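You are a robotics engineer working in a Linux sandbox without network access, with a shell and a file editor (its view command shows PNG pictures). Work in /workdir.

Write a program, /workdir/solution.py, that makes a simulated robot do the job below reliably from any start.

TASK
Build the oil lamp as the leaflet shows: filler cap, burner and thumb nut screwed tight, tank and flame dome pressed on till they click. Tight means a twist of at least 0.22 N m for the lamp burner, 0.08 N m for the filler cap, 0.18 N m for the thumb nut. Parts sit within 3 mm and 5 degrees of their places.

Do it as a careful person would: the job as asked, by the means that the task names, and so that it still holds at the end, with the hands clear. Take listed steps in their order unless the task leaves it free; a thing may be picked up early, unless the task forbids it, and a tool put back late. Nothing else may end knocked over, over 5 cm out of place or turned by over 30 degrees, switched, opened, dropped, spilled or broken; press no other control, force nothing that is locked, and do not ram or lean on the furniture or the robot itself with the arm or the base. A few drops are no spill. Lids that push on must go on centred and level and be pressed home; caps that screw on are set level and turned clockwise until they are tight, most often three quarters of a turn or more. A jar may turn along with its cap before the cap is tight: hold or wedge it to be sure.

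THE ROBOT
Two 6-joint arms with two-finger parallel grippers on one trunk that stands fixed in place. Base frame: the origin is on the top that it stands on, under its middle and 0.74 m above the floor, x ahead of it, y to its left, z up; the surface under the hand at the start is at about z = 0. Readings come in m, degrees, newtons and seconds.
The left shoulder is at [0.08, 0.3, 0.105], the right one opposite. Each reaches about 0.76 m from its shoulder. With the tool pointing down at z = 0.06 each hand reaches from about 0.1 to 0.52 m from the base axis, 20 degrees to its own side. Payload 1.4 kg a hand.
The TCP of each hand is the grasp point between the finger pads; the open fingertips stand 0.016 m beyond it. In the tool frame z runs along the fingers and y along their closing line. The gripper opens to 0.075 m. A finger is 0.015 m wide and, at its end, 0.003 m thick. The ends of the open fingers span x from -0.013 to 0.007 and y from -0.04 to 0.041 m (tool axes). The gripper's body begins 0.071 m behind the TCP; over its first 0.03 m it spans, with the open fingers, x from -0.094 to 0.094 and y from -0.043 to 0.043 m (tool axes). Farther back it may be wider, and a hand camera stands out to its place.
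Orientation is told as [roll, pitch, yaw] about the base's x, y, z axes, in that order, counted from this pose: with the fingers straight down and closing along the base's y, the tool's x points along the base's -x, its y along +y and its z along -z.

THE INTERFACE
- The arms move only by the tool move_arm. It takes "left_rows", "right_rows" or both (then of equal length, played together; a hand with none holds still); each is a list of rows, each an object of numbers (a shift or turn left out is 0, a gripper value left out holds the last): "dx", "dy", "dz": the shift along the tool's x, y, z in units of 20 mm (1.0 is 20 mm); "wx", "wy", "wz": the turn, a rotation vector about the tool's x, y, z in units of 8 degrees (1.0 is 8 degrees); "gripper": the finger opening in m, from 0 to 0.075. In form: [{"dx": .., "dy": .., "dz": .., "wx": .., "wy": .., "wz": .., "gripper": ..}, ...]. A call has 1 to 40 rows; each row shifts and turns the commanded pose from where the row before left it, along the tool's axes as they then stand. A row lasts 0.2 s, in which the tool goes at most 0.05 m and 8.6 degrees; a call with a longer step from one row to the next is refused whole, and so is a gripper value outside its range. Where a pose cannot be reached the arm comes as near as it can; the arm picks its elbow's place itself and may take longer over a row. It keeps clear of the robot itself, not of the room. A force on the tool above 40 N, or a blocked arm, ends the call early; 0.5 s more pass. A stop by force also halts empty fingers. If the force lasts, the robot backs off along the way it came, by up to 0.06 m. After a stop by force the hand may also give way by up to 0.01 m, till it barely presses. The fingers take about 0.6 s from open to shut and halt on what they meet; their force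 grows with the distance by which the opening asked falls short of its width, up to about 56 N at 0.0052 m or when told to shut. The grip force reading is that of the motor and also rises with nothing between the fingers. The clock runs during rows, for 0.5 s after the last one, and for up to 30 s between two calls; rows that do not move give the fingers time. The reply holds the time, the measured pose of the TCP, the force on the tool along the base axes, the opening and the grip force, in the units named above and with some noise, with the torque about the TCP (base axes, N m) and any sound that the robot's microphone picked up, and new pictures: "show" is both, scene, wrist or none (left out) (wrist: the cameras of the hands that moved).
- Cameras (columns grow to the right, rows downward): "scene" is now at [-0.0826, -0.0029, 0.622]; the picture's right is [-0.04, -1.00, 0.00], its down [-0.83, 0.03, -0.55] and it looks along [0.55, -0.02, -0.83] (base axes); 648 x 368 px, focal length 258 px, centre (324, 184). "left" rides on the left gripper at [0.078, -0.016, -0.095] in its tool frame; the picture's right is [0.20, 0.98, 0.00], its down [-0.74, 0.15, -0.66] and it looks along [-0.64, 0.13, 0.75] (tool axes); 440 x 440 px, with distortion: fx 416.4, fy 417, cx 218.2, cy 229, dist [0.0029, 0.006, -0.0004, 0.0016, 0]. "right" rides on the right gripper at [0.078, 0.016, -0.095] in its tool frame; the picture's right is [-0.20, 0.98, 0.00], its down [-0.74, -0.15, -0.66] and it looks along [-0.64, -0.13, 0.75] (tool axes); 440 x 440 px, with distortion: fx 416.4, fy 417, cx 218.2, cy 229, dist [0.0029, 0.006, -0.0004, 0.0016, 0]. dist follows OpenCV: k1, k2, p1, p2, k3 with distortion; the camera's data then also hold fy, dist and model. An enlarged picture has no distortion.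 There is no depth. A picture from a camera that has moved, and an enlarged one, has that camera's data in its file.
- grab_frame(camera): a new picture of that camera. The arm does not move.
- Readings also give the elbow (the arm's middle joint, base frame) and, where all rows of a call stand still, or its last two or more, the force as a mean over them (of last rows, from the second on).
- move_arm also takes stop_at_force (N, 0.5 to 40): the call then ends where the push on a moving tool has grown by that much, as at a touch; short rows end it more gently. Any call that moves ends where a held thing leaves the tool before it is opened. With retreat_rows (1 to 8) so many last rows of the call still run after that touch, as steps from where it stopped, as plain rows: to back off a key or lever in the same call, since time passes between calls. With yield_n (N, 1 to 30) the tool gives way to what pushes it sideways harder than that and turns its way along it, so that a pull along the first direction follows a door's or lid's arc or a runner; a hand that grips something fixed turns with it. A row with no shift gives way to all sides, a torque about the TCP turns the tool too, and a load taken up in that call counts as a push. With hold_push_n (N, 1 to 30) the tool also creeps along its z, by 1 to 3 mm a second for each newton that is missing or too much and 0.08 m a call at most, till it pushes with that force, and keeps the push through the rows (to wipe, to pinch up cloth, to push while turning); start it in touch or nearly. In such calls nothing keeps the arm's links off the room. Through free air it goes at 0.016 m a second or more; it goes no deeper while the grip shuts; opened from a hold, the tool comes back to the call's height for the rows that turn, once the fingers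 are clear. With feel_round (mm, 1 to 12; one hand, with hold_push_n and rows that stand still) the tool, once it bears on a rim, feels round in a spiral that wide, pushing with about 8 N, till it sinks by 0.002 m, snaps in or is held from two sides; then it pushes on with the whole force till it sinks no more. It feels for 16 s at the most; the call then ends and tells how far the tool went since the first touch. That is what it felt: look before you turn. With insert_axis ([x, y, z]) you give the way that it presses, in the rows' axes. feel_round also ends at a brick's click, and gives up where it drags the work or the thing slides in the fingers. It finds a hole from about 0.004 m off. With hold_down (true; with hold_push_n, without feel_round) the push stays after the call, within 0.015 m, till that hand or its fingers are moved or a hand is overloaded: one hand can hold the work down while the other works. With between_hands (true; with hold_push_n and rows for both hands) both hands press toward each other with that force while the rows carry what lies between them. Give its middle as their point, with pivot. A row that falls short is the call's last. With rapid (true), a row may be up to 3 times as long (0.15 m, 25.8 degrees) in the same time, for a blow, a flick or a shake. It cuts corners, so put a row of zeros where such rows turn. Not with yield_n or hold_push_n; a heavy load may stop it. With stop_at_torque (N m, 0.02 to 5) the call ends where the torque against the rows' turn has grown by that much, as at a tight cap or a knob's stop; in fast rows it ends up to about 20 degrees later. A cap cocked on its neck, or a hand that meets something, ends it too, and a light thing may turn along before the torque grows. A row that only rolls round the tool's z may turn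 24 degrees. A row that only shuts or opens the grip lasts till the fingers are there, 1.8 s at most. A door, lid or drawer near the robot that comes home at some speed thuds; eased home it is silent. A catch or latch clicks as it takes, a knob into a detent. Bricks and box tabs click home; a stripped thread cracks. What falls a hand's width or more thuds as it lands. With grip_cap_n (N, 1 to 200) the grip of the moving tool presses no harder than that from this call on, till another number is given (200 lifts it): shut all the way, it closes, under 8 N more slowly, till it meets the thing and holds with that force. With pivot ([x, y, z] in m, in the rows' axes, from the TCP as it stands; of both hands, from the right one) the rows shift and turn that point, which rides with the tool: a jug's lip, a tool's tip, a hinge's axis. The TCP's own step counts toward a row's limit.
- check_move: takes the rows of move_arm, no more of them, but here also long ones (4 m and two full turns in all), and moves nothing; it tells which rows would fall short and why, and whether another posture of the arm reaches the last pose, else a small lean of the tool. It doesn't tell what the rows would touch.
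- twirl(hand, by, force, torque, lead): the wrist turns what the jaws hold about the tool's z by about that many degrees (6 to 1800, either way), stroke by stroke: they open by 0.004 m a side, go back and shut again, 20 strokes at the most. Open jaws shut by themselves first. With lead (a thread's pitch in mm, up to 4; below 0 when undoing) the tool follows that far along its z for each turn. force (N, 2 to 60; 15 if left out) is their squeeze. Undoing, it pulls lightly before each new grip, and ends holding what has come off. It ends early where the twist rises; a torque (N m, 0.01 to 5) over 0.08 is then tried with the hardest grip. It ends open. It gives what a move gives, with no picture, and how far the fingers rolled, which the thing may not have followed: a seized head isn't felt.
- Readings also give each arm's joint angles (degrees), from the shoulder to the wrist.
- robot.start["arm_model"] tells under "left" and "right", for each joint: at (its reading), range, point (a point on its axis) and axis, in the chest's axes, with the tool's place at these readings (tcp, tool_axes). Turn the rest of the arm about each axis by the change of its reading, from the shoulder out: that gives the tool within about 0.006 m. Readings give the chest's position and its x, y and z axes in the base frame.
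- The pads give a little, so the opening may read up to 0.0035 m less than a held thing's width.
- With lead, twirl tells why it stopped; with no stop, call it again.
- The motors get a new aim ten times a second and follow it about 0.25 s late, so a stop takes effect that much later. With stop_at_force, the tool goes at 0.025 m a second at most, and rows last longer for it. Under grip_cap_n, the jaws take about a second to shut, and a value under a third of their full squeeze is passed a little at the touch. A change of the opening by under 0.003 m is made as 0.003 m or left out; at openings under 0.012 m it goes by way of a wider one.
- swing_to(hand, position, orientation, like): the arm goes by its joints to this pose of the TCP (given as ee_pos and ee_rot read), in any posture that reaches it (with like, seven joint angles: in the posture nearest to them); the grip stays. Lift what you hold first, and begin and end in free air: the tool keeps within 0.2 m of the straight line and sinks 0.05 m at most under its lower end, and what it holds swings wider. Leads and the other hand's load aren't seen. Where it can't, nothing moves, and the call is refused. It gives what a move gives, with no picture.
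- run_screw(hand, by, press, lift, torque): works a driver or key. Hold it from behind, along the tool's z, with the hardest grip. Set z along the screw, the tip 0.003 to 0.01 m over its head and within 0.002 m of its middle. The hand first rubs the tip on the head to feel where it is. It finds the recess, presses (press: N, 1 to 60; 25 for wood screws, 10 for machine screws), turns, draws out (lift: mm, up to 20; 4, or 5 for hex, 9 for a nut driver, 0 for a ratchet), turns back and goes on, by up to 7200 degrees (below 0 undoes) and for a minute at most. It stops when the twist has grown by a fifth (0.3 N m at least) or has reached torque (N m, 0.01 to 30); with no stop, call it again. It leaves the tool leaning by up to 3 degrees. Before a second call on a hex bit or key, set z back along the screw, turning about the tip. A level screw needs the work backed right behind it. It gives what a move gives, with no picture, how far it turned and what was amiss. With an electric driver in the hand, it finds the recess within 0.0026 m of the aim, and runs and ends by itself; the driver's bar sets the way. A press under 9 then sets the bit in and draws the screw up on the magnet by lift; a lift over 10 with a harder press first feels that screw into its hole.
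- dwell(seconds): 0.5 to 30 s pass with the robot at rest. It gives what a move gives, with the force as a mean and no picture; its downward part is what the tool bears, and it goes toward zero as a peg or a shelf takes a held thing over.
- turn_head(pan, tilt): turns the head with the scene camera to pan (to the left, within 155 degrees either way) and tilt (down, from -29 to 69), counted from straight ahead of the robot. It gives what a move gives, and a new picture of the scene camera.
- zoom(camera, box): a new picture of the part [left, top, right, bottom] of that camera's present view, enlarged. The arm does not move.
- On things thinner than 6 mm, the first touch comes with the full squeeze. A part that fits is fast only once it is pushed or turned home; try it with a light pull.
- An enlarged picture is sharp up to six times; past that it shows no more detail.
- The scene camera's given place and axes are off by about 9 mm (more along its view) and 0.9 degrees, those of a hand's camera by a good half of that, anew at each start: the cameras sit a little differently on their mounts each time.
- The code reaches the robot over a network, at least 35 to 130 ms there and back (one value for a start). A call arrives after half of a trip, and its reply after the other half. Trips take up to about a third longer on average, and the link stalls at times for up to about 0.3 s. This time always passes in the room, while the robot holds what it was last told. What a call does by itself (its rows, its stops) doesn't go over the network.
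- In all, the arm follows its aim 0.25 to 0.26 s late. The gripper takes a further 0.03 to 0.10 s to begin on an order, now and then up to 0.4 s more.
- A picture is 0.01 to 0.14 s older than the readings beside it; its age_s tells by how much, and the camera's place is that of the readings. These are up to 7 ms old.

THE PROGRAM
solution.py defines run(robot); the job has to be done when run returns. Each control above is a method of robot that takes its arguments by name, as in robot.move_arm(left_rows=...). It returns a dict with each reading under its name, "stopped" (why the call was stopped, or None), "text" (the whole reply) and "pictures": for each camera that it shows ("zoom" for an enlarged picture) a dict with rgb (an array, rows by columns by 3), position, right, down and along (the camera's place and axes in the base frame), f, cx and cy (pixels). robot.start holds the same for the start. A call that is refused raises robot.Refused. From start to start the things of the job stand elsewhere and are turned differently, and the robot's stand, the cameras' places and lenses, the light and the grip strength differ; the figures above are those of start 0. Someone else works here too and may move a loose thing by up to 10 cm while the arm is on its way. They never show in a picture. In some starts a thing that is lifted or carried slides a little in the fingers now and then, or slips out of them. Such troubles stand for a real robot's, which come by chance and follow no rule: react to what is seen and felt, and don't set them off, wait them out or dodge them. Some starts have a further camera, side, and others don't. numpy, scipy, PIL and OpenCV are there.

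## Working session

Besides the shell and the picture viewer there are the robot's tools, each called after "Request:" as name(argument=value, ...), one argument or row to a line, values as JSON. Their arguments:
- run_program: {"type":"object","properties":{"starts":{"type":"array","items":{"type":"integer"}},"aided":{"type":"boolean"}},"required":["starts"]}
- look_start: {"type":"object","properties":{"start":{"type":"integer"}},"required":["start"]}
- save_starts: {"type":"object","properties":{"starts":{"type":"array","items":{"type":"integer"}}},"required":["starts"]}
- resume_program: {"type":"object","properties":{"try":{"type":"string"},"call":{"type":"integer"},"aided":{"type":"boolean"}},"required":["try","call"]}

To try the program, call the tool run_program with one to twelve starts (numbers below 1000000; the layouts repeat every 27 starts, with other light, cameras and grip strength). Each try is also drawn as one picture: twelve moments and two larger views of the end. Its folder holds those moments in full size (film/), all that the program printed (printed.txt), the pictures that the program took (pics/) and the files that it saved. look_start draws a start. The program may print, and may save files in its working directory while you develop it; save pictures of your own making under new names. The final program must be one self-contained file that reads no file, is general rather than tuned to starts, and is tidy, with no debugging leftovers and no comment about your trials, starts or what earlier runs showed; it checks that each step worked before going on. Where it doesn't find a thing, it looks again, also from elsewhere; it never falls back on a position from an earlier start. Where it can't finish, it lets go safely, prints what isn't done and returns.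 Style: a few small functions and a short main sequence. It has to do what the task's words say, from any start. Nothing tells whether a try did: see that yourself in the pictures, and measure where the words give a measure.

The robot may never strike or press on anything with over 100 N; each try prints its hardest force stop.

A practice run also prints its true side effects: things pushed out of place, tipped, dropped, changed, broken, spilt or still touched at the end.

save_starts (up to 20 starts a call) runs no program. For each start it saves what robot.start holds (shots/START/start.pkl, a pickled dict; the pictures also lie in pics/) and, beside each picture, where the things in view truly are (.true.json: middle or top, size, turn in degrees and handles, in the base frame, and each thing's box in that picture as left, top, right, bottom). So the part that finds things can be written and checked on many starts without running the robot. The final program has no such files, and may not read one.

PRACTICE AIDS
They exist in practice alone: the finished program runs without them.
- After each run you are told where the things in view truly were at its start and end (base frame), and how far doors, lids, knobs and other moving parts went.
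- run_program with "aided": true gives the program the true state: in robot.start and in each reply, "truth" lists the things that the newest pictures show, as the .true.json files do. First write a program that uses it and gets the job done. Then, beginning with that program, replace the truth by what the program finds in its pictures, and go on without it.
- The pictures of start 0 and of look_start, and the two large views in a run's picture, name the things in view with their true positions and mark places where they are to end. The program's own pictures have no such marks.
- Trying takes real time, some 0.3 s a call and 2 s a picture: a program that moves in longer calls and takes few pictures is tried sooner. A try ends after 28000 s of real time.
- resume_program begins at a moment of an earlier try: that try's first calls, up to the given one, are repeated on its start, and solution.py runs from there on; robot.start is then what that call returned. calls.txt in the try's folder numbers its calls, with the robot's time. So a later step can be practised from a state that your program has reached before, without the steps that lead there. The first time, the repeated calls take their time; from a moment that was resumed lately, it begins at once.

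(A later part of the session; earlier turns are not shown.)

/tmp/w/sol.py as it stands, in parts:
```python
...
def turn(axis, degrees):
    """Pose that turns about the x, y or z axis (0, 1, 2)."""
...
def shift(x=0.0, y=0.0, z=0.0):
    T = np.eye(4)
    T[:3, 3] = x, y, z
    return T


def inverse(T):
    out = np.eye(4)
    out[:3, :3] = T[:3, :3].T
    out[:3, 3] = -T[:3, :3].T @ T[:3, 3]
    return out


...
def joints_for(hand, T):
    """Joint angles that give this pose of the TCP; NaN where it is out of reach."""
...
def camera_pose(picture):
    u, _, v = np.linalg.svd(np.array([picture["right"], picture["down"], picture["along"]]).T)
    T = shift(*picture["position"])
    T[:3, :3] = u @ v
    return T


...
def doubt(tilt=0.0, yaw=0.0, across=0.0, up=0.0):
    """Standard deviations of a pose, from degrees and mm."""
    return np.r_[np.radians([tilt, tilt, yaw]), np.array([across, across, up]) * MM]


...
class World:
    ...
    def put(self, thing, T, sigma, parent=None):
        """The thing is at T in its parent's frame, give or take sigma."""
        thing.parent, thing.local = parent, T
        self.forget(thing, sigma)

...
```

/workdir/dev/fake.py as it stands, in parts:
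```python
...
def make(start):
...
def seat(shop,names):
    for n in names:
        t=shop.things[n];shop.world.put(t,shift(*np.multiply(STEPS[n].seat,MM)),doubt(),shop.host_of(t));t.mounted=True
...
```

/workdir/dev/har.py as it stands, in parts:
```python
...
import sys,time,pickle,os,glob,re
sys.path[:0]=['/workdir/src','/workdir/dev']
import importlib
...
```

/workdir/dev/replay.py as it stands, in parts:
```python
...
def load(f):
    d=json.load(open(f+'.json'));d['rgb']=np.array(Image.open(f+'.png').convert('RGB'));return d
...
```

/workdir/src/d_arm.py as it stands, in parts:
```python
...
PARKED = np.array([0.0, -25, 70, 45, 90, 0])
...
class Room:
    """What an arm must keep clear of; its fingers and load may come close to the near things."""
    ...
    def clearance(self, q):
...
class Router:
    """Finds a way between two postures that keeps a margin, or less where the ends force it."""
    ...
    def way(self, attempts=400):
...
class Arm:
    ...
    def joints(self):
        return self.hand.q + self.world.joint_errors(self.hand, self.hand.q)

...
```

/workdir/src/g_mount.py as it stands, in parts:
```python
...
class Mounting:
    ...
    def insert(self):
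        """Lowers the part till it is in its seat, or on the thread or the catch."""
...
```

```bash
cd /workdir; cat src/a_geometry.py | sed -n 1,280p
```

```text
"""Builds the oil lamp as the leaflet shows.

Every thing on the table has a mesh whose edges are fitted to the pictures.  One Kalman filter
holds the places of the things together with the errors of the arms and the cameras, so each
picture improves both.  Lengths are in m (shapes in mm) and angles in degrees.
"""
import collections
import itertools
import re

import cv2
import numpy as np
from scipy.spatial import ConvexHull
from scipy.spatial.distance import cdist
from scipy.spatial.transform import Rotation

cv2.setNumThreads(1)
MM = 1e-3
UP = np.array([0.0, 0.0, 1.0])


class Trouble(Exception):
    """A step did not work out."""


# ---------------------------------------------------------------- poses

def turn(axis, degrees):
    """Pose that turns about the x, y or z axis (0, 1, 2)."""
    c, s = np.cos(np.radians(degrees)), np.sin(np.radians(degrees))
    i, j = (axis + 1) % 3, (axis + 2) % 3
    T = np.eye(4)
    T[i, i], T[i, j], T[j, i], T[j, j] = c, -s, s, c
    return T


def shift(x=0.0, y=0.0, z=0.0):
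    T = np.eye(4)
    T[:3, 3] = x, y, z
    return T


def inverse(T):
    out = np.eye(4)
    out[:3, :3] = T[:3, :3].T
    out[:3, 3] = -T[:3, :3].T @ T[:3, 3]
    return out


def carry(T, points):
    return np.asarray(points, float) @ T[:3, :3].T + T[:3, 3]


def nudged(T, step):
    """T turned about its own origin by step[:3] (radians) and shifted by step[3:]."""
    out = T.copy()
    out[:3, :3] = cv2.Rodrigues(np.array(step[:3], float))[0] @ T[:3, :3]
    out[:3, 3] += step[3:]
    return out


def between(A, B):
    """The step that nudges A into B."""
    return np.r_[Rotation.from_matrix(B[:3, :3] @ A[:3, :3].T).as_rotvec(), B[:3, 3] - A[:3, 3]]


def straight(A, B, step=0.01, angle=4.0):
    """Poses on the straight way from A (left out) to B."""
    d = between(A, B)
    n = int(np.ceil(max(length(d[3:]) / step, np.degrees(length(d[:3])) / angle, 1e-6)))
    return [nudged(A, d * (i + 1) / n) for i in range(n)]


def length(v):
    return np.sqrt(np.sum(np.square(v), axis=-1))


def unit(v):
    return v / np.maximum(length(v), 1e-12)[..., None]


def heading(v):
    return np.degrees(np.arctan2(v[1], v[0]))


def lean(T):
    """Angle between a pose's z axis and the vertical."""
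    return np.degrees(np.arccos(np.clip(T[2, 2], -1, 1)))


def wrapped(degrees):
    return (degrees + 180) % 360 - 180


def spun_like(T, other):
    """T turned about its own z axis till it is most like the other pose."""
    M = T[:3, :3].T @ other[:3, :3]
    return T @ turn(2, heading([M[0, 0] + M[1, 1], M[1, 0] - M[0, 1]]))


# ---------------------------------------------------------------- the arms' geometry

SIDE = {"left": -1, "right": 1}
DOWN = np.diag([-1.0, 1.0, -1.0, 1.0])
LOWEST = np.array([-148.0, -88, 18, -88, 2, -118])
HIGHEST = np.array([173.0, 118, 175, 88, 178, 118])
UPPER_ARM, FOREARM, WRIST, HAND = 0.264, (0.245, 0.06), 0.074, (0.044, 0.0, 0.1663)
LINK_MASSES = np.array([1.24, 0.85, 0.46, 0.35, 0.51])


def base_of(hand):
    return np.array([0.06, -0.3 * SIDE[hand], 0.105])


def chain(hand, q):
    """Pose of the TCP, and a point and the direction of each joint's axis."""
    s = SIDE[hand]
    foot = shift(*base_of(hand)) @ turn(2, s * q[0])
    shoulder = foot @ shift(0.02) @ turn(1, q[1])
    elbow = shoulder @ shift(z=UPPER_ARM) @ turn(1, q[2] - 90)
    pitch = elbow @ shift(FOREARM[0], 0, FOREARM[1]) @ turn(1, q[3] - 90)
    roll = pitch @ shift(z=-WRIST) @ turn(0, -s * (q[4] - 90)) @ turn(2, -s * q[5]) @ DOWN
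    points = np.array([T[:3, 3] for T in (foot, shoulder, elbow, pitch, roll, roll)])
    across = foot[:3, 1]
    axes = np.array([s * UP, across, across, across, -s * pitch[:3, 0], s * roll[:3, 2]])
    return roll @ shift(*HAND), points, axes


def tool_pose(hand, q):
    return chain(hand, q)[0]


def joints_for(hand, T):
    """Joint angles that give this pose of the TCP; NaN where it is out of reach."""
    s = SIDE[hand]
    wrist = T[:3, 3] - T[:3, :3] @ HAND - base_of(hand)
    azimuth = heading(wrist)
    M = turn(2, -azimuth) @ T @ DOWN
    pitch = np.arctan2(M[0, 2], M[2, 2])
    out = np.hypot(*wrist[:2]) - 0.02 + WRIST * np.sin(pitch)
    up = wrist[2] + WRIST * np.cos(pitch)
    fore = np.hypot(*FOREARM)
    cosine = (out ** 2 + up ** 2 - UPPER_ARM ** 2 - fore ** 2) / (2 * UPPER_ARM * fore)
    if abs(cosine) > 1:
        return np.full(6, np.nan)
    bend = np.arccos(cosine)
    shoulder = np.arctan2(out, up) - np.arctan2(fore * np.sin(bend), UPPER_ARM + fore * cosine)
    elbow = bend + np.arctan2(FOREARM[1], FOREARM[0])
    return np.degrees([s * np.radians(azimuth), shoulder, elbow, pitch + np.pi - shoulder - elbow,
                       np.pi / 2 + s * np.arcsin(np.clip(M[1, 2], -1, 1)), -s * np.arctan2(M[1, 0], M[1, 1])])


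def joint_room(q):
    """Degrees to the nearest end stop of a joint."""
    return np.nan_to_num(np.minimum(q - LOWEST, HIGHEST - q).min(), nan=-99.0)


def weight_torques(hand, q):
    """What the arm's own weight lays on each joint, in N m."""
    T, points, axes = chain(hand, q)
    middles = np.vstack([(points[1:4] + points[2:5]) / 2, points[4], points[4] + 0.084 * T[:3, 2]])
    borne = LINK_MASSES * (np.arange(1, 6) >= np.arange(6)[:, None])
    levers = borne @ middles - borne.sum(1)[:, None] * points
    return np.sum(axes * np.cross(levers, -9.81 * UP), axis=1)


def pose_of(position, rpy):
    return shift(*position) @ turn(2, rpy[2]) @ turn(1, rpy[1]) @ turn(0, rpy[0]) @ DOWN


def camera_pose(picture):
    u, _, v = np.linalg.svd(np.array([picture["right"], picture["down"], picture["along"]]).T)
    T = shift(*picture["position"])
    T[:3, :3] = u @ v
    return T


# ---------------------------------------------------------------- meshes

def skin(grid):
    """Solid from a grid of points that closes on itself both ways."""
    here = np.arange(grid.size // 3).reshape(grid.shape[:2])
    beside, above = np.roll(here, -1, 0), np.roll(here, -1, 1)
    across = np.roll(beside, -1, 1)
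    return grid.reshape(-1, 3), np.stack([here, beside, across, here, across, above], axis=-1).reshape(-1, 3)


def lathe(profile, at=(0, 0, 0), sides=36):
    """Solid of revolution from a closed, counter-clockwise loop of (radius, height)."""
    r, z = np.array(profile, float).T
    a = (np.arange(sides)[:, None] + 0.5) * 2 * np.pi / sides
    r = np.maximum(r, 0.01) * (np.sqrt(2) if sides == 4 else 1)
    return skin(np.stack([r * np.cos(a), r * np.sin(a), z + 0 * a], axis=-1) + at)


def loft(sections):
    """Solid through rectangles (z, x from, x to, y from, y to), listed by rising z."""
    rings = np.array([[(x1, y1, z), (x0, y1, z), (x0, y0, z), (x1, y0, z)] for z, x0, x1, y0, y1 in sections], float)
    first, last = (0.999 * ring.mean(0) + 0.001 * ring for ring in rings[[0, -1]])
    return skin(np.array([first, *rings, last]).swapaxes(0, 1))


def hull(points):
    points = np.array(points, float)
    solid = ConvexHull(points)
    a, b, c = points[solid.simplices.T]
    outward = np.sum(np.cross(b - a, c - a) * solid.equations[:, :3], axis=1) > 0
    return points, np.where(outward[:, None], solid.simplices, solid.simplices[:, ::-1])


def corners(xs, ys, zs):
    return np.array(list(itertools.product(xs, ys, zs)), float)


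def box(xs, ys, zs, rounding=0.0):
    if not rounding:
        return hull(corners(xs, ys, zs))
    octant = unit(np.array([v for v in itertools.product(range(4), repeat=3) if sum(v) == 3], float))
    signs = corners((-1, 1), (-1, 1), (-1, 1))
    return hull((corners(xs, ys, zs)[:, None] + rounding * signs[:, None] * (octant - 1)).reshape(-1, 3))


def placed(T, solid):
    return carry(T, solid[0]), solid[1]


class Mesh:
    """Triangles of several solids (given in mm), with the two faces that meet at each edge."""

    def __init__(self, *solids):
        starts = np.cumsum([0] + [len(points) for points, _ in solids])
        self.points = np.vstack([points for points, _ in solids]) * MM
        self.faces = np.vstack([faces + start for (_, faces), start in zip(solids, starts)])
        a, b, c = self.points[self.faces.T]
        normals = np.cross(b - a, c - a)
        self.normals, self.areas, self.middles = unit(normals), length(normals) / 2, (a + b + c) / 3
        ends = np.sort(np.stack([self.faces, np.roll(self.faces, -1, 1)], axis=-1).reshape(-1, 2))
        order = np.lexsort(ends.T)
        self.edges, self.sides = ends[order[::2]], order.reshape(-1, 2) // 3
        self.sharp = np.sum(np.prod(self.normals[self.sides], axis=1), axis=1) < np.cos(np.radians(40))
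        self.real = length(self.points[self.edges, :2]).max(1) > 0.05 * MM
        self.centre = (self.points.min(0) + self.points.max(0)) / 2
        self.radius = length(self.points - self.centre).max()

    def facing(self, eye):
        return np.sum(self.normals * (eye - self.middles), axis=1) > 0

    def outline(self, eye, count):
        """Points spread over the edges that may show from eye: edge numbers and fractions."""
        front = self.facing(eye)[self.sides]
        chosen = np.flatnonzero(self.real & ((front[:, 0] != front[:, 1]) | (self.sharp & front.any(1))))
        a, b = self.points[self.edges[chosen].T]
        seen = length(unit(a - eye) - unit(b - eye))
        ends = np.cumsum(seen)
        along = (np.arange(count * bool(len(seen))) + 0.5) * seen.sum() / count
        i = np.searchsorted(ends, along)
        return chosen[i], 1 - (ends[i] - along) / seen[i]

    def samples(self, count, eye=None):
        """Points spread over the faces, or over those that are turned to eye."""
        slant = 1 if eye is None else np.maximum(np.sum(self.normals * unit(eye - self.middles), axis=1), 0)
        seen = np.cumsum(self.areas * slant)
        faces = self.faces[np.searchsorted(seen, (np.arange(count) + 0.5) * seen[-1] / count)]
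        shares = np.random.default_rng(0).dirichlet((1.5, 1.5, 1.5), count)
        return np.sum(self.points[faces] * shares[..., None], axis=1)

    def hides(self, T, points):
        """Which points lie behind the mesh, with T and the points in a camera's frame."""
        centre = carry(T, self.centre)
        beside = length(np.cross(unit(points), centre)) > self.radius
        hidden = np.zeros(len(points), bool)
        if beside.all():
            return hidden
        a, b, c = carry(T, self.points)[self.faces[self.facing(inverse(T)[:3, 3])].T]
        planes = [np.cross(b, a), np.cross(c, b), np.cross(a, c)]
        rays = points[~beside]
        ray, face = np.nonzero((rays @ planes[0].T >= 0) & (rays @ planes[1].T >= 0) & (rays @ planes[2].T >= 0))
        share = np.sum(a * planes[1], axis=1)[face] / np.sum(rays[ray] * sum(planes)[face], axis=1)
        hidden[np.flatnonzero(~beside)[ray[(1 - share) * length(rays[ray]) > 0.3 * MM]]] = True
        return hidden
```

```bash
cd /workdir; cat runs/036_start100/printed.txt | head -60; ls runs/036_start100; sed -n 1,3p runs/036_start100/calls.txt; grep -n "" runs/036_start100/calls.txt | tail -75 | cut -c1-160
```

```text
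no free way for the left arm
no free way for the left arm
no free way for the left arm
no free way for the left arm
no free way for the left arm
no free way for the left arm
no free way for the left arm
no free way for the left arm
no free way for the left arm
no free way for the left arm
no free way for the left arm
no free way for the left arm
no free way for the left arm
no free way for the left arm
no free way for the left arm
no free way for the left arm
no free way for the left arm
no free way for the left arm
no free way for the left arm
no free way for the left arm
no free way for the left arm
not done: collar, dome, reflector, nut, chimney
calls.txt
film
film.png
pics
printed.txt
solution.py
1 1.0 s move_arm
2 1.0 s zoom
3 2.3 s move_arm
577:577 902.2 s move_arm
578:578 903.0 s move_arm
579:579 903.8 s move_arm
580:580 904.5 s move_arm
581:581 905.3 s move_arm
582:582 906.3 s move_arm
583:583 908.3 s move_arm
584:584 909.1 s move_arm
585:585 909.9 s move_arm
586:586 910.6 s move_arm
587:587 911.4 s move_arm
588:588 912.4 s move_arm
589:589 914.4 s move_arm
590:590 915.2 s move_arm
591:591 915.9 s move_arm
592:592 916.7 s move_arm
593:593 917.5 s move_arm
594:594 918.4 s move_arm
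595:595 920.5 s move_arm
596:596 921.2 s move_arm
597:597 922.0 s move_arm
598:598 922.8 s move_arm
599:599 923.5 s move_arm
600:600 924.5 s move_arm
601:601 926.5 s move_arm
602:602 927.3 s move_arm
603:603 928.1 s move_arm
604:604 928.9 s move_arm
605:605 929.6 s move_arm
606:606 930.6 s move_arm
607:607 932.5 s move_arm
608:608 933.3 s move_arm
609:609 934.1 s move_arm
610:610 934.9 s move_arm
611:611 935.6 s move_arm
612:612 936.6 s move_arm
613:613 938.5 s move_arm
614:614 939.3 s move_arm
615:615 940.1 s move_arm
616:616 940.8 s move_arm
617:617 941.6 s move_arm
618:618 942.6 s move_arm
619:619 944.5 s move_arm
620:620 945.3 s move_arm
621:621 946.0 s move_arm
622:622 946.8 s move_arm
623:623 947.6 s move_arm
624:624 948.6 s move_arm
625:625 950.5 s move_arm
626:626 951.3 s move_arm
627:627 952.0 s move_arm
628:628 952.8 s move_arm
629:629 953.6 s move_arm
630:630 954.5 s move_arm
631:631 956.5 s move_arm
632:632 957.3 s move_arm
633:633 958.0 s move_arm
634:634 958.8 s move_arm
635:635 959.6 s move_arm
636:636 960.5 s move_arm
637:637 962.5 s move_arm
638:638 963.3 s move_arm
639:639 964.0 s move_arm
640:640 964.8 s move_arm
641:641 965.6 s move_arm
642:642 966.6 s move_arm
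643:643 968.6 s move_arm
644:644 969.4 s move_arm
645:645 970.2 s move_arm
646:646 972.3 s move_arm
647:647 973.0 s move_arm
648:648 974.0 s move_arm
649:649 974.1 s check_move
650:650 977.7 s move_arm
651:651 979.9 s move_arm
```

```bash
cd /workdir; grep -n "" runs/036_start100/calls.txt | sed -n 490,530p | cut -d: -f2 | tr '\n' ';'; echo; ls runs/036_start100/pics | tail -12; sed -n 1,179p src/b_things.py | grep -n "BALLS\|def " ; grep -n "BALLS\b.*=" -A3 src/*.py | head -40
```

```text
490 797.1 s zoom;491 799.6 s move_arm;492 800.4 s move_arm;493 800.5 s zoom;494 800.9 s zoom;495 801.9 s check_move;496 804.8 s move_arm;497 806.7 s move_arm;498 806.8 s zoom;499 807.2 s zoom;500 808.7 s move_arm;501 809.9 s move_arm;502 810.0 s zoom;503 810.4 s zoom;504 811.9 s move_arm;505 812.0 s zoom;506 812.4 s zoom;507 813.9 s move_arm;508 815.1 s move_arm;509 817.7 s move_arm;510 818.4 s move_arm;511 818.5 s zoom;512 818.9 s zoom;513 819.8 s check_move;514 823.5 s move_arm;515 825.8 s move_arm;516 825.8 s zoom;517 826.2 s zoom;518 828.0 s move_arm;519 829.2 s move_arm;520 830.4 s move_arm;521 830.5 s zoom;522 830.8 s zoom;523 837.2 s move_arm;524 838.1 s move_arm;525 839.1 s move_arm;526 840.9 s move_arm;527 840.9 s zoom;528 841.2 s zoom;529 844.1 s move_arm;530 845.1 s move_arm;
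565_zoom.json
565_zoom.png
566_zoom.json
566_zoom.png
570_zoom.json
570_zoom.png
571_zoom.json
571_zoom.png
576_zoom.json
576_zoom.png
577_zoom.json
577_zoom.png
38:    def __init__(self, name, mesh=None, colour=None, blocks=()):
43:    def known(self):
46:    def in_lamp(self):
50:def block(xs, ys, zs, T=np.eye(4), rounded=False):
56:def drum(radius, zs, x=0, y=0, T=np.eye(4)):
61:def make_stand():
62:    def clip(T, half, out):
75:def make_tank():
86:def make_reflector():
93:def make_rack():
102:def make_leaflet():
109:def make_trunk():
115:def make_plates():
120:def make_round(name, colour, profile, *drums, sides=36):
124:def make_things():
149:def finger_mesh(gap):
158:FINGER_BALLS = np.array([(x, y, z, r) for z, y, r, xs in (
161:BODY_BALLS = np.array([(x, y, -92, 23) for x in (-72, -44, -16) for y in (-24, 24)]
163:STALK_BALLS = np.array([(82, 16, -102, 23), (55, 11, -112, 12), (30, 7, -120, 12), (5, 3, -128, 12)]) * MM
164:LINK_BALLS = [(1, 2, 0.5, 45), (1, 2, 0.75, 45), (2, 3, 0, 60), (2, 3, 0.25, 55), (2, 3, 0.5, 50), (2, 3, 0.75, 50),
168:def hand_balls(hand, gap):
170:    finger = FINGER_BALLS + (0, gap / 2, 0, 0)
171:    return np.vstack([finger, finger * (1, -1, 1, 1), BODY_BALLS, STALK_BALLS * (1, SIDE[hand], 1, 1)])
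174:def arm_balls(hand, q, balls):
177:    links = [(*joints[a] + share * (joints[b] - joints[a]), r * MM) for a, b, share, r in LINK_BALLS]
src/b_things.py:158:FINGER_BALLS = np.array([(x, y, z, r) for z, y, r, xs in (
src/b_things.py-159-    (13, 1.5, 3, (3, -3)), (5, 2, 3.5, (3, -4, -10)), (-3, 2.5, 4, (2, -8, -17)), (-12, 4, 5, (1, -11, -24)),
src/b_things.py-160-    (-25, 7, 8, (-1, -17, -33)), (-41, 11, 10, (-4, -25, -46)), (-59, 14, 12, (-6, -32, -58, -84))) for x in xs]) * MM
src/b_things.py:161:BODY_BALLS = np.array([(x, y, -92, 23) for x in (-72, -44, -16) for y in (-24, 24)]
src/b_things.py-162-                      + [(-44, 0, z, 38) for z in (-125, -160)]) * MM
src/b_things.py:163:STALK_BALLS = np.array([(82, 16, -102, 23), (55, 11, -112, 12), (30, 7, -120, 12), (5, 3, -128, 12)]) * MM
src/b_things.py:164:LINK_BALLS = [(1, 2, 0.5, 45), (1, 2, 0.75, 45), (2, 3, 0, 60), (2, 3, 0.25, 55), (2, 3, 0.5, 50), (2, 3, 0.75, 50),
src/b_things.py-165-              (3, 4, 0, 55), (3, 4, 1, 45)]
src/b_things.py-166-
src/b_things.py-167-
--
src/d_arm.py:45:        self.lenient[[owner is world.things["trunk"] for owner in owners], -len(LINK_BALLS):2 - len(LINK_BALLS)] = True
src/d_arm.py-46-
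src/d_arm.py-47-    def clearance(self, q):
src/d_arm.py-48-        balls = arm_balls(self.arm.name, q, self.balls)
```

```bash
cd /workdir; cat src/f_job.py
```

```text
from e_shop import *


# ---------------------------------------------------------------- taking and laying down

Grip = collections.namedtuple("Grip", "frames width bite tilt force askews cost under firm", defaults=((0,), 0, 0, True))
Choice = collections.namedtuple("Choice", "grip frame tilt askew")


def across(*points, yaws=range(0, 360, 15)):
    """Frames at these points (mm) for the pads to bear on, closing along their y axes."""
    return [shift(*np.multiply(point, MM)) @ turn(2, yaw) for point in points for yaw in yaws]


RIM = [DISH @ turn(2, angle) @ shift(0.042, 0, 0.0353) @ turn(1, 78) @ turn(2, yaw)
       for angle in range(0, 360, 30) for yaw in (90, -90)]
ASKEW = (0, -10, 10, -20, 20)
GRIPS = {  # where the pads bear, the width there and how far they reach down (mm), best tilt, squeeze (N)
    "stand": [Grip(across((42, -32, 19), (-42, -32, 19), yaws=(0, 180)), 65.6, 10, 0, 200)],
    "tank": [Grip(across((0, 0, 34), yaws=(0, 180)), 58, 22, 0, 200, ASKEW)],
    "cap": [Grip(across((0, 0, 9)), 24.8, 11, 10, 30)],
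    "washer": [Grip(across((0, 0, 1.75)), 50, 9, 0, 25, under=6), Grip(across((0, 0, 2.4)), 50, 2.8, 0, 25, cost=8)],
    "burner": [Grip(across((0, 0, 12)), 44, 14, 10, 30)],
    "wick": [Grip(across((0, 0, 98)), 9.1, 7, 25, 15),
             Grip(across((0, 0, 52), (0, 0, 15), yaws=range(0, 360, 30)), 9.1, 7, 90, 15, cost=12, firm=False)],
    "collar": [Grip(across((0, 0, 12)), 58, 13, 15, 45)],
    "dome": [Grip(across((0, 0, 21.5)), 36, 9, 15, 200)],
    "reflector": [Grip(across((0, 0, 39), yaws=(90, -90)), 15.5, 16, 60, 200, ASKEW),
                  Grip(across((0, 0, 45), yaws=(90, -90)), 15.5, 16, 60, 200, ASKEW, 1.5),
                  Grip(RIM, 5.8, 10, 0, 200, ASKEW, 9, firm=False)],
    "nut": [Grip(across((0, 0, 9.5)), 25.6, 10, 30, 45)],
    "chimney": [Grip(across((0, 0, 141)), 39.8, 26, 42, 30),
                Grip(across((0, 0, 14), yaws=range(0, 360, 30)), 50.8, 14, 100, 40, cost=12, firm=False)],
}
PAD = np.array([(x, 0, z) for z in np.arange(-12, 16.1, 0.5) for x in np.arange(-30, 6.1, 0.5)
                if x > np.interp(z, *np.array(FINGER)[:, :2].T)]) * MM
BACK = shift(z=-0.06)
SQUAT = ("cap", "burner", "collar", "dome", "nut")
SLENDER = ("wick", "reflector")
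CLICKING = ("tank", "dome")
SPINS = np.arange(0, 360, 5)
NOWHERE = np.zeros((0, 3))


def lifted(part, tool):
    return shift(z=0.042 if part.name == "wick" else 0.02) @ tool


def opening(grip, spare=22):
    return min(OPEN, (grip.width + spare) * MM)


def tilted(T, choice):
    return T @ choice.frame @ turn(1, -choice.tilt) @ turn(0, choice.askew)


def grasp_pose(part, T, choice):
    """The tool's pose for holding the part, which is at T."""
    tool = tilted(T, choice) @ DOWN
    heights = PAD @ tool[2, :3]
    bite = min(choice.grip.bite * MM, 1.35 * (tool[2, 3] - carry(T, part.mesh.points)[:, 2].min()) + choice.grip.under * MM)
    return tool @ shift(*-PAD[heights < heights.min() + bite].mean(0))


def squeezed(part, held, choice):
    """The part's pose in the hand once the pads have centred it."""
    point = choice.frame[:3, 3]
    normal = choice.frame[:3, 1] if part.name in ANGULAR else unit(held[1, :3] * (1, 1, 0))
    lever = np.cross(held[:3, :3] @ normal, (0, 1, 0))
    out = nudged(held, np.r_[unit(lever) * np.arcsin(min(length(lever), 1)), 0, 0, 0])
    out[:3, 3] += carry(held, point) * (1, 0, 1) - carry(out, point)
    return out


def touching(shop, part, T):
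    """The table, the part and whatever it touches at T."""
    obstacles = Obstacles(shop.world, shop.world.placed())
    gaps = obstacles.gaps(carry(T, part.mesh.samples(200))).min(1)
    return {None, part, *(owner for owner, gap in zip(obstacles.owners, gaps) if gap < 5 * MM)}


def above_table(grip, tool):
    """Whether the gripper stays above the table with its tool at that pose."""
    balls = hand_balls("left", opening(grip))
    heights = carry(tool, balls[:, :3])[:, 2] - balls[:, 3]
    return heights.min() > -MM and heights[2 * len(FINGER_BALLS):].min() > 4 * MM


def choices(part, T):
    """Grasps in which the fingers meet nothing of the part but what they grip; each with its cost."""
    own = Obstacles(None, [part])
    for grip in GRIPS[part.name]:
        thin = grip.frames is RIM
        shut = hand_balls("left", opening(grip, 12 if thin else 3))[:2 * len(FINGER_BALLS)]
        for choice in itertools.product([grip], grip.frames, range(-45, 46, 15) if thin else range(-160, 161, 5), grip.askews):
            choice = Choice(*choice)
            _, sideways, upward, _ = tilted(T, choice)[2]
            if upward > (0.05 if part.name == "chimney" else 0.45) and (thin or abs(sideways) < 0.45):
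                tool = grasp_pose(part, T, choice)
                held = squeezed(part, inverse(tool) @ T, choice)
                if above_table(grip, tool) and np.min(own.gaps(carry(inverse(held), shut[:, :3]))[1:] - shut[:, 3]) > -MM:
                    cost = grip.cost + abs(choice.tilt - grip.tilt) / 5 + abs(choice.askew) / 3 + 10 * abs(sideways) * (not thin)
                    yield cost + 30 * max(0.45 - upward, 0), choice, tool, held


def grasp_options(shop, part, but):
    """All grasps that clear the things round the part, best first, with how near they come to the robot's body."""
    T, trunk, options = shop.world.pose(part), shop.world.things["trunk"], []
    near, grasps = touching(shop, part, T), list(choices(part, T))
    for arm, grip in itertools.product(shop.arms, GRIPS[part.name]):
        room = Room(arm, opening(grip), near, [arm.other, trunk, *but])
        body = Room(arm, opening(grip), [None], [arm.other, *(thing for thing in shop.world.placed() if thing is not trunk)])
        shut = Room(arm, opening(grip, 0), [None], [arm.other, trunk, part, *but])
        for cost, choice, tool, held in grasps:
            ease = room.ease(tool, tool @ BACK, lifted(part, tool)) if choice.grip is grip else 0
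            ease = min(ease, shut.ease(tool, scale=0.5)) if ease > 0 and grip.under else ease
            if ease > 0:
                cramped = max(25 - min(body.clearance(joints_for(arm.name, pose)) for pose in (tool, tool @ BACK)) / MM, 0)
                tried = sum(np.exp(-length(between(tool, old) * (2, 2, 2, 30, 30, 30)) ** 2)
                            for other, old in shop.grasps if other is arm)
                options.append((ease - cost - 6 * tried - cramped / 4, arm, choice, held, tool, cramped, tried))
    return sorted(options, key=lambda option: -option[0])


def takings(shop, part, but=()):
    """Ways to take the part, best first: the merit, the arm, the choice of grasp and the part's pose in the hand.

    Grasps close to the robot's body are asked about, and the closest count only where there is no other.
    """
    options, kept = grasp_options(shop, part, but), []
    for closest, spare in ((21, 0.008), (55, 0.006), (55, 0)):
        kept, asked = [], 0
        for *option, tool, cramped, tried in options:
            asked += 0 < cramped < closest
            if not cramped or (cramped < closest and len(kept) < 15 and asked < 80 and admitted(shop, *option[1:3], tool, spare)):
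                kept.append((option, tried))
        if any(tried < 0.5 for _, tried in kept):
            break
    return [option for option, _ in kept]


def admitted(shop, arm, choice, tool, spare):
    """Asks the robot about a grasp that is reached from the front, with so much to spare all round."""
    shop.park(*shop.arms)
    if abs(arm.gap - opening(choice.grip)) > 4 * MM:
        arm.grip(opening(choice.grip))
    asides = spare * corners((-1, 1), (-1, 1), [-0.4])
    path = [joints_for(arm.name, shift(*aside) @ tool @ shift(z=-back)) for back in (0.06, 0.03, 0) for aside in asides]
    front = path[0] * (0.7, 1, 1, 1, 1, 1)
    lead_in = [*np.linspace(arm.joints(), front, 4)[1:], *np.linspace(front, path[0], 4)[1:]]
    return np.isfinite(path).all() and arm.admits(lead_in + path)


def lamp_room(shop, arm, part, but=()):
    return Room(arm, opening(GRIPS[part.name][0], 12), shop.lamp(), [arm.other, part, *but], loaded=False)


def drop_of(held):
    """How far the fingertips reach below a part that is held so (mm)."""
    tips = carry(inverse(held), corners(FINGER[-1][1:3], [0], FINGER[-1][:1]) * MM)
    return max(-tips[:, 2].min() / MM, 0)


def mountings(shop, room, part, held):
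    """The merit of mounting a part that is held so, and the tool's best pose for it with the part in its seat."""
    step, seat = STEPS[part.name], shop.seat_of(part) @ shift(z=1.3 * drop_of(held) * MM)
    tools = [seat @ turn(2, spin) @ inverse(held) for spin in ([0] if part.name in ANGULAR else SPINS)]
    eases = np.array([room.ease(tool, tool @ shift(z=-0.035), shift(z=step.clear * MM) @ tool) for tool in tools])
    if step.twist:
        eases += sum(np.cumprod([np.roll(eases > 4, way * k) for k in range(1, 13)], axis=0).sum(0) for way in (1, -1)) / 3
    eases += 0.3 * (np.maximum(np.roll(eases, 2), 0) + np.maximum(np.roll(eases, -2), 0))
    return eases.max(), tools[eases.argmax()]


def fit_to_mount(part, choice, held):
    """Whether a grasp is firm enough for mounting, and upright enough for pressing or screwing."""
    return choice.grip.firm and -held[2, 2] > (0.85 if part.name in CLICKING else 0.55 if STEPS[part.name].twist else -1)


def sight_part(shop, arm, part):
    """Looks at a loose part from close by; if it is not where it should be, it is searched for round there."""
    middle = carry(shop.world.pose(part), part.mesh.centre)
    things = [thing for thing in shop.lamp() if thing.name == "tank" and part.name == "stand"] + [part]
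    if not set(things) & set(shop.look(arm.camera, middle, part.mesh.radius + 0.03, things)):
        picture = shop.close_up(arm.camera, middle, 1.0)
        shop.lose(part)
        shop.explain(picture)
        shop.find(picture, part, middle * (1, 1, 0))
        raise Trouble(f"the {part.name} is not where it was")
    if shop.turned_over(arm.camera, part):
        raise Trouble(f"the {part.name} lies the other way up")


def grips(arm):
    width = arm.choice.grip.width
    return width - 4.5 < arm.gap / MM < width / np.cos(np.radians(arm.choice.askew)) + 2.5


def check_grip(arm):
    if not grips(arm):
        raise Trouble(f"the {arm.name} hand has no proper grip")


def take(shop, part, arm, choice):
    """Closes in on the part, looking twice on the way, and grips it."""
    world = shop.world

    def goal():
        return grasp_pose(part, world.pose(part), choice)

    arm.choice = choice
    shop.grasps.append((arm, goal()))
    shop.park(arm.other)
    arm.grip(opening(choice.grip))
    arm.travel(joints_for(arm.name, goal() @ BACK))
    sight_part(shop, arm, part)
    arm.glide(goal() @ shift(z=-0.03))
    sight_part(shop, arm, part)
    arm.settle(goal() @ shift(z=-0.02), 1.5 * MM)
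    arm.glide(goal() @ shift(z=-0.002), stop_at_force=15)
    arm.settle(goal(), 0.8 * MM)
    arm.grip(0, choice.grip.force)
    check_grip(arm)
    world.put(part, squeezed(part, world.seen_from(arm.hand, part), choice), doubt(1.5, 1.5, 0.7, 0.7), arm.hand)
    arm.load, arm.mishaps, part.handled = part, 0, True


def lift(shop, arm):
    arm.glide(lifted(arm.load, arm.pose()))
    sight_load(shop, arm)


def let_go(shop, arm, parent=None, spare=12):
    """Opens the fingers and draws them back."""
    part, arm.load = arm.load, None
    shop.world.hand_over(part, parent, doubt(1.5, 1.5, 1.5, 1.5))
    arm.grip(opening(arm.choice.grip, spare))
    arm.move(arm.within_reach(arm.pose() @ shift(z=-0.035)))


def free_spots(shop, part, avoid):
    """Spots on the table with room round them for the part and a hand."""
    spots = grid(0.025, (0.1, 0.66), (-0.7, 0.7))
    spots = spots[shop.on_top(spots, 0.1)]
    obstacles = Obstacles(shop.world, [thing for thing in shop.world.placed() if thing is not part])
    room = np.minimum(obstacles.gaps(spots + 0.01 * UP)[1:].min(0), cdist(spots, avoid).min(1, initial=1))
    room -= length(part.mesh.points[:, :2]).max()
    return spots[room > 0.025], room[room > 0.025]


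def layings(shop, part, avoid):
    """Spots and turns for laying the part down so that it is easy to take again: the best first, and some of the rest."""
    here, options = shop.world.pose(part)[:3, 3], []
    bases = [base_of(name) for name in (SIDE if part.name != "reflector" else ["left"])]
    for spot, space in zip(*free_spots(shop, part, avoid)):
        base = min(bases, key=lambda base: length(spot - base))
        cost = 10 * abs(length((spot - base)[:2]) - 0.33) + 3 * length(spot - here) - 20 * min(space, 0.07)
        cost += 8 * max(abs(spot[1]) - 0.45, 0) + 0.1 * min(len(shop.grasps), 8) * RANDOM.random()
        yaw = heading(spot - base) - (90 if part.name != "tank" else 180 * (base[1] < 0))
        options += [(cost + abs(turned) / 100, spot, yaw + turned) for turned in range(-150, 181, 30)]
    options = [option[1:] for option in sorted(options, key=lambda option: option[0])]
    return options[:400] + options[400::11]


def rests_for(part):
    """The ways in which the part may come to lie, each with the tilt and roll at which it is let go."""
    leans = {UPRIGHT: (0, 15, 30), LYING: (0, 15)} if part.name in SQUAT else {}
    if part.name in SLENDER:
        leans = {RESTS[part.name][0]: (0, -20, -40)}
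    return [(rest, (rest[0] + more, rest[1])) for rest in RESTS[part.name] for more in leans.get(rest, [0])]


def holding(part, tilt, choice, held):
    """The spin of a held part that lets the hand lay it down with that tilt, and the tool's pose on it; or None."""
    T = resting(part, tilt, 0)
    spin = turn(2, (heading(T[2]) - heading(-held[2])) * (part.name not in ANGULAR))
    grasp = spin @ inverse(held)
    return (spin, grasp) if (T @ grasp)[2, 2] < -0.05 and above_table(choice.grip, T @ grasp) else None


def onward_grasps(shop, part, rest):
    """The arms and grasps (tool poses on the part) that get it from that rest to its usual one, or straight to its seat."""
    usual = [tilt for other, tilt in rests_for(part) if other == RESTS[part.name][0] != rest]
    due = part is shop.wanted and part.name in ANGULAR and stand_placed(shop, part)
    rooms, grasps = [lamp_room(shop, arm, part) for arm in shop.arms], []
    for _, choice, _, held in sorted(choices(part, resting(part, rest, 0)), key=lambda grasp: grasp[0]) if usual or due else []:
        if any(holding(part, tilt, choice, held) for tilt in usual):
            grasps += [(arm, inverse(held)) for arm in shop.arms]
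        elif due and fit_to_mount(part, choice, held):
            grasps += [(room.arm, inverse(held)) for room in rooms if mountings(shop, room, part, held)[0] > 5]
    return grasps[::len(grasps) // 60 * 2 + 1]


def reachable_layings(shop, part, ways, avoid):
    """Poses on the table that these ways of holding can reach, each with its way and how well it leads on (0 to 1)."""
    rooms = {arm: Room(arm, opening(GRIPS[part.name][0]), [None], [arm.other, part], loaded=False) for arm in shop.arms}

    def reaches(arm, tool, least=6):
        return rooms[arm].ease(tool, tool @ BACK, lifted(part, tool)) > least

    for rest, tilt in rests_for(part):
        able = [(arm, choice, *hold) for _, arm, choice, held in ways for hold in [holding(part, tilt, choice, held)] if hold]
        onward = onward_grasps(shop, part, rest) if able else []
        settled = rest == RESTS[part.name][0] and not onward
        for spot, yaw in layings(shop, part, avoid) if able else []:
            T, landed = (shift(*spot) @ resting(part, way, yaw) for way in (tilt, rest))
            way = next((way for way in able[:30] if reaches(way[0], T @ way[3], 9 if tilt == UPRIGHT else 6)), None)
            if way:
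                yield settled + sum(reaches(arm, landed @ grasp, 8) for arm, grasp in onward) / 5, T @ way[2], *way[:2]
                if not onward:
                    break


def find_laying(shop, part, ways, avoid=NOWHERE):
    """The best pose on the table that one of these ways of holding the part can reach, and that way."""
    options = []
    for promise, *laying in reachable_layings(shop, part, ways, avoid):
        if promise >= 1:
            return laying
        options.append((promise + 0.3 * RANDOM.random(), laying))
    if not options:
        raise Trouble(f"no way to move the {part.name}")
    return max(options, key=lambda option: option[0])[1]


def set_aside(shop, part, avoid=NOWHERE):
    """Moves a loose part to a better place on the table."""
    T, arm, choice = find_laying(shop, part, takings(shop, part), avoid)
    take(shop, part, arm, choice)
    lift(shop, arm)
    lay_down(shop, arm, T)


def unload(shop, arm):
    """Lays down what the arm holds."""
    lay_down(shop, arm, find_laying(shop, arm.load, [(0, arm, arm.choice, shop.world.seen_from(arm.hand, arm.load))])[0])


def loose_near(shop, point, part):
    """The loose parts round a point other than this one, the nearest first."""
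    loose = [thing for thing in shop.in_view() if thing.name in GRIPS and not thing.in_lamp() and thing is not part]
    gaps = [length((shop.world.pose(thing)[:3, 3] - point)[:2]) for thing in loose]
    return [loose[i] for i in np.argsort(gaps) if gaps[i] < 0.22]


def lay_down(shop, arm, T):
    world, part = shop.world, arm.load

    def goal(height):
        held = world.seen_from(arm.hand, part)
        return shift(z=height) @ (T if part.name in ANGULAR else spun_like(T, planned @ held)) @ inverse(held)

    planned = T @ inverse(world.seen_from(arm.hand, part))
    arm.travel(joints_for(arm.name, goal(0.04)))
    sight_load(shop, arm)
    arm.glide(goal(0.015))
    arm.settle(goal(0.012), 2 * MM)
    arm.follow(arm.line(goal(-0.003), 0.003), stop_at_force=8)
    arm.relax()
    let_go(shop, arm, spare=22)
    world.put(part, T, doubt_lying(part, T))
    sight_part(shop, arm, part)


def sight_load(shop, arm):
    """Measures how the part sits in the hand, where it may have slid or swung round."""
    world, part = shop.world, arm.load
    check_grip(arm)
    if part in shop.look(arm.camera, arm.pose()[:3, 3], 0.03 + part.mesh.radius, [part]):
        return
    picture, held = shop.close_up(arm.camera, arm.pose()[:3, 3], 1.0), world.seen_from(arm.hand, part)
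    pivot, options = shift(*carry(held, arm.choice.frame[:3, 3])), [(LEAST_MERIT.get(part.colour, 0.3), held)]
    options += [world.trial(picture, part, pivot @ turn(1, a) @ inverse(pivot) @ held, SLIDES[1]) for a in range(-90, 91, 15)]
    world.put(part, max(options, key=lambda option: option[0])[1], SLIDES[1], arm.hand)


# ---------------------------------------------------------------- the stand's place

BERTHS = {"chimney": 0.06, "rack": 0.01}
PLATE = np.array([p for p in corners(np.linspace(-81, 81, 21), np.linspace(-79, 79, 21), [8]) if abs(p[:2]).max() > 78]) * MM


def slide_path(start, goal, delay, bow):
    """Poses of the stand on a bowed way from start to goal; it begins to turn after a share of that way."""
    step, times = between(start, goal), np.linspace(0, 1 + delay, 24)
    aside = 4 * bow * np.cross(UP, unit(step[3:]))
    return [nudged(start, np.r_[step[:3] * turned, (step[3:] + aside * (1 - gone)) * gone])
            for turned, gone in zip(np.maximum(times - delay, 0), np.minimum(times, 1))]


def misplacement(spot):
    """How far a spot lies outside those where the lamp leaves each arm room to work and to watch the other."""
    left, right = (length((spot - base_of(name))[:2]) for name in SIDE)
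    return max(abs(left - 0.4) - 0.08, abs(right - 0.37) - 0.07, 0.2 - spot[0], (spot[0] - 0.3) / 2)


def stand_placed(shop, part):
    """Whether the stand is where both arms can work on the lamp; that matters most for the reflector."""
    if not shop.things["stand"].known():
        return False
    T, strict = shop.world.pose(shop.things["stand"]), part.name in ("tank", "reflector")
    turned = abs(wrapped(heading(T[:, 0]) - heading(T[:3, 3] - base_of("left")) + 62))
    return misplacement(T[:3, 3]) < shop.allowance + (0.02 if strict else 0.05) and turned < (15 if strict else 23)


def in_the_way(obstacles, path):
    """The things that the stand would meet on a path or crowd at its end."""
    gaps = np.array([obstacles.gaps(carry(T, PLATE)).min(1) for T in path])
    berth = np.array([BERTHS.get(owner and owner.name, 0) for owner in obstacles.owners])
    hit = (gaps.min(0) < np.minimum(0.015 + berth, gaps[0] - 0.002)) | (gaps[-1] < 0.025 + 1.3 * berth * (berth > 0.02))
    return list(dict.fromkeys(owner for owner, blocked in zip(obstacles.owners[1:], hit[1:]) if blocked))


def plan_slide(shop):
    """The path to a place where both arms can work on the lamp, and the parts that lie in the way."""
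    start, best = shop.world.pose(shop.things["stand"]), (np.inf,)
    obstacles = Obstacles(shop.world, [thing for thing in shop.world.placed() if not thing.in_lamp()])
    for spot in sorted(grid(0.02, (0.15, 0.42), (-0.2, 0.17)), key=misplacement):
        goal = shift(*spot) @ turn(2, heading(spot - base_of("left")) - 62)
        for delay, bow in itertools.product((0, 0.5, 1), (0, -0.04, 0.04, -0.08, 0.08)):
            cost = 14 * length(spot - (0.26, 0, 0)) + 400 * max(misplacement(spot), 0) + 0.1 * delay + 5 * abs(bow)
            if cost < best[0]:
                path = slide_path(start, goal, delay, bow)
                blockers = in_the_way(obstacles, path)
                cost += sum(1 if thing.name in GRIPS and thing.name not in ("wick", "washer") else 60 for thing in blockers)
                best = min(best, (cost, path, [thing for thing in blockers if thing.name in GRIPS]), key=lambda plan: plan[0])
    return best[1:]


def slide_on(shop, path):
    """Drags the stand by a pair of its clips as far along the path as one grasp allows."""
    world, stand, options = shop.world, shop.things["stand"], []
    for _, arm, choice, held in takings(shop, stand)[:60]:
        room, count = Room(arm, OPEN, [None], [arm.other, *shop.lamp()]), 0
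        lamp = Obstacles(world, shop.lamp())
        for T in path:
            tool = T @ inverse(held)
            if room.ease(tool, tool @ BACK) < 4:
                break
            links = arm_balls(arm.name, joints_for(arm.name, tool), BODY_BALLS)
            if np.min(lamp.gaps(carry(path[0] @ inverse(T), links[:, :3])) - links[:, 3]) < 0.012:
                break
            count += 1
        options.append((count - len(options) / 20, count, arm, choice))
    if not options or max(count for _, count, _, _ in options) < 3:
        raise Trouble("no way to move the stand")
    _, count, arm, choice = max(options, key=lambda option: option[0])
    take(shop, stand, arm, choice)
    grasp = world.seen_from(stand, arm.hand)
    tools = [shift(z=0.004 * (0 < i < count - 1)) @ path[i] @ grasp for i in range(count)]
    reply = arm.follow([joints_for(arm.name, T) for a, b in zip(tools, tools[1:]) for T in straight(a, b)], stop_at_force=25)
    arm.relax()
    let_go(shop, arm)
    T = world.pose(stand)
    world.put(stand, shift(*T[:2, 3]) @ turn(2, heading(T[:, 0])), doubt(0.1, 5, 8, 0.2))
    sight_part(shop, arm, stand)
    if reply["stopped"]:
        raise Trouble("the stand did not slide all the way")
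    return path[count - 1:]
```

```bash
mkdir -p /tmp/w && cd /tmp/w && cat /workdir/dev/har.py | head -30; cat > t100.py <<'E'
import sys; sys.path.insert(0,'/workdir/dev')
from fake import *
import json
shop=make(1); w=shop.world
for th in shop.things.values():
    if th.name not in ('stand',): th.local=None
shop.top.local=None
w.put(shop.things['stand'],shift(0.209,-0.007,0)@turn(2,-132),doubt())
seat(shop,['tank','cap','washer','burner','wick'])
for a,n in zip(shop.arms,(576,577)):
    d=json.load(open('/workdir/runs/036_start100/pics/%d_zoom.json'%n))
    T=camera_pose(d)@inverse(a.camera.local)
    q=joints_for(a.name,T); a.hand.q=q; a.gap=.022 if a.name=='left' else .075
    print(a.name,q.round(1),T[:3,3].round(3),T[:3,2].round(2))
for a in shop.arms:
    r=Room(a); print(a.name,r.clearance(a.joints()), r.clearance(PARKED))
    t=time.time(); print(Router(r,a.joints(),PARKED,.02).way(),time.time()-t)
E
OMP_NUM_THREADS=1 python3 t100.py
```

```text
"""dev harness: tracing, checkpoints"""
import sys,time,pickle,os,glob,re
sys.path[:0]=['/workdir/src','/workdir/dev']
import importlib
import f_job,e_shop,d_arm,c_vision
from f_job import *
try:
    import g_mount
    from g_mount import *
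except ImportError: pass
from PIL import Image
np.set_printoptions(precision=1,suppress=True,linewidth=200)
TN={'leaflet':'leaflet','stand':'lamp stand','tank':'oil tank','rack':'lamp wick','reflector':'tin reflector','cap':'filler cap','washer':'cork washer','burner':'lamp burner','wick':'lamp wick','collar':'chimney collar','dome':'flame dome','nut':'thumb nut','chimney':'glass chimney'}
class S: n=0;f=None;shop=None;truth={};t0=time.time();pics=0;last=None;sim=0;save=True;raw=False
def T(*a):
    if S.f is None: S.f=open('trace.txt','a',buffering=1)
    print(*a,file=S.f)
def extra(r):
    return re.sub(r'stops so far[^|]*|; the commanded pose (is )?now[^|]*| \((left|right) hand\)|the force on the tool changed by as much as was asked','',' | '.join(l for l in r['text'].split('\n') if l.strip() and not l.startswith(('left_','right_','chest','head pan','truth','time:')) and 'joints allow' not in l and 'pics/' not in l))[:400]
class Proxy:
    def __init__(s,robot): s.r=robot;s.start=robot.start;s.Refused=robot.Refused
    def __getattr__(s,name):
        if name.startswith('__') or name=='r': raise AttributeError(name)
        def f(**kw):
            r=getattr(s.r,name)(**kw);S.n+=1;S.last=r
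            for t in r.get('truth',[]) or []: S.truth[t['name']]=t
            if name in('zoom','check_move'): return r
            h='left' if 'left_rows' in kw or kw.get('hand')=='left' else 'right';rows=kw.get(h+'_rows',[]);S.sim=r.get('time',0)
            o={k:(np.round(v,3).tolist() if not isinstance(v,(bool,str)) else v) for k,v in kw.items() if not k.endswith('rows')}
            T('#%d t%.0f %s %s n%d'%(S.n,S.sim,name.replace('move_arm',''),h[0].upper(),len(rows)),o or '','p',np.array(r[h+'_ee_pos'])*1e3,'F',np.array(r.get(h+'_mean force',r[h+'_wrist_force'])),'M',np.round(r[h+'_torque'],2).tolist(),'g%.1f/%.0f'%(r[h+'_finger_gap']*1e3,r[h+'_grasp_force']),extra(r))
left [ 60.8 -63.  161.4   4.2  82.7  -3.5] [0.2 0.1 0.2] [ 0.4 -0.9 -0.2]
right [ 72.  -33.3 125.1  49.7  96.3   4.4] [ 0.1 -0.1  0.2] [ 0.3  0.6 -0.8]
left -0.009127197533009071 0.12973060025989985
None 1.0380661487579346
right 0.03804411912916274 0.12973060025989985
[array([ 72. , -33.3, 125.4,  50.1,  96.3,   4.4]), array([  0., -25.,  70.,  45.,  90.,   0.])] 0.0185549259185791
```

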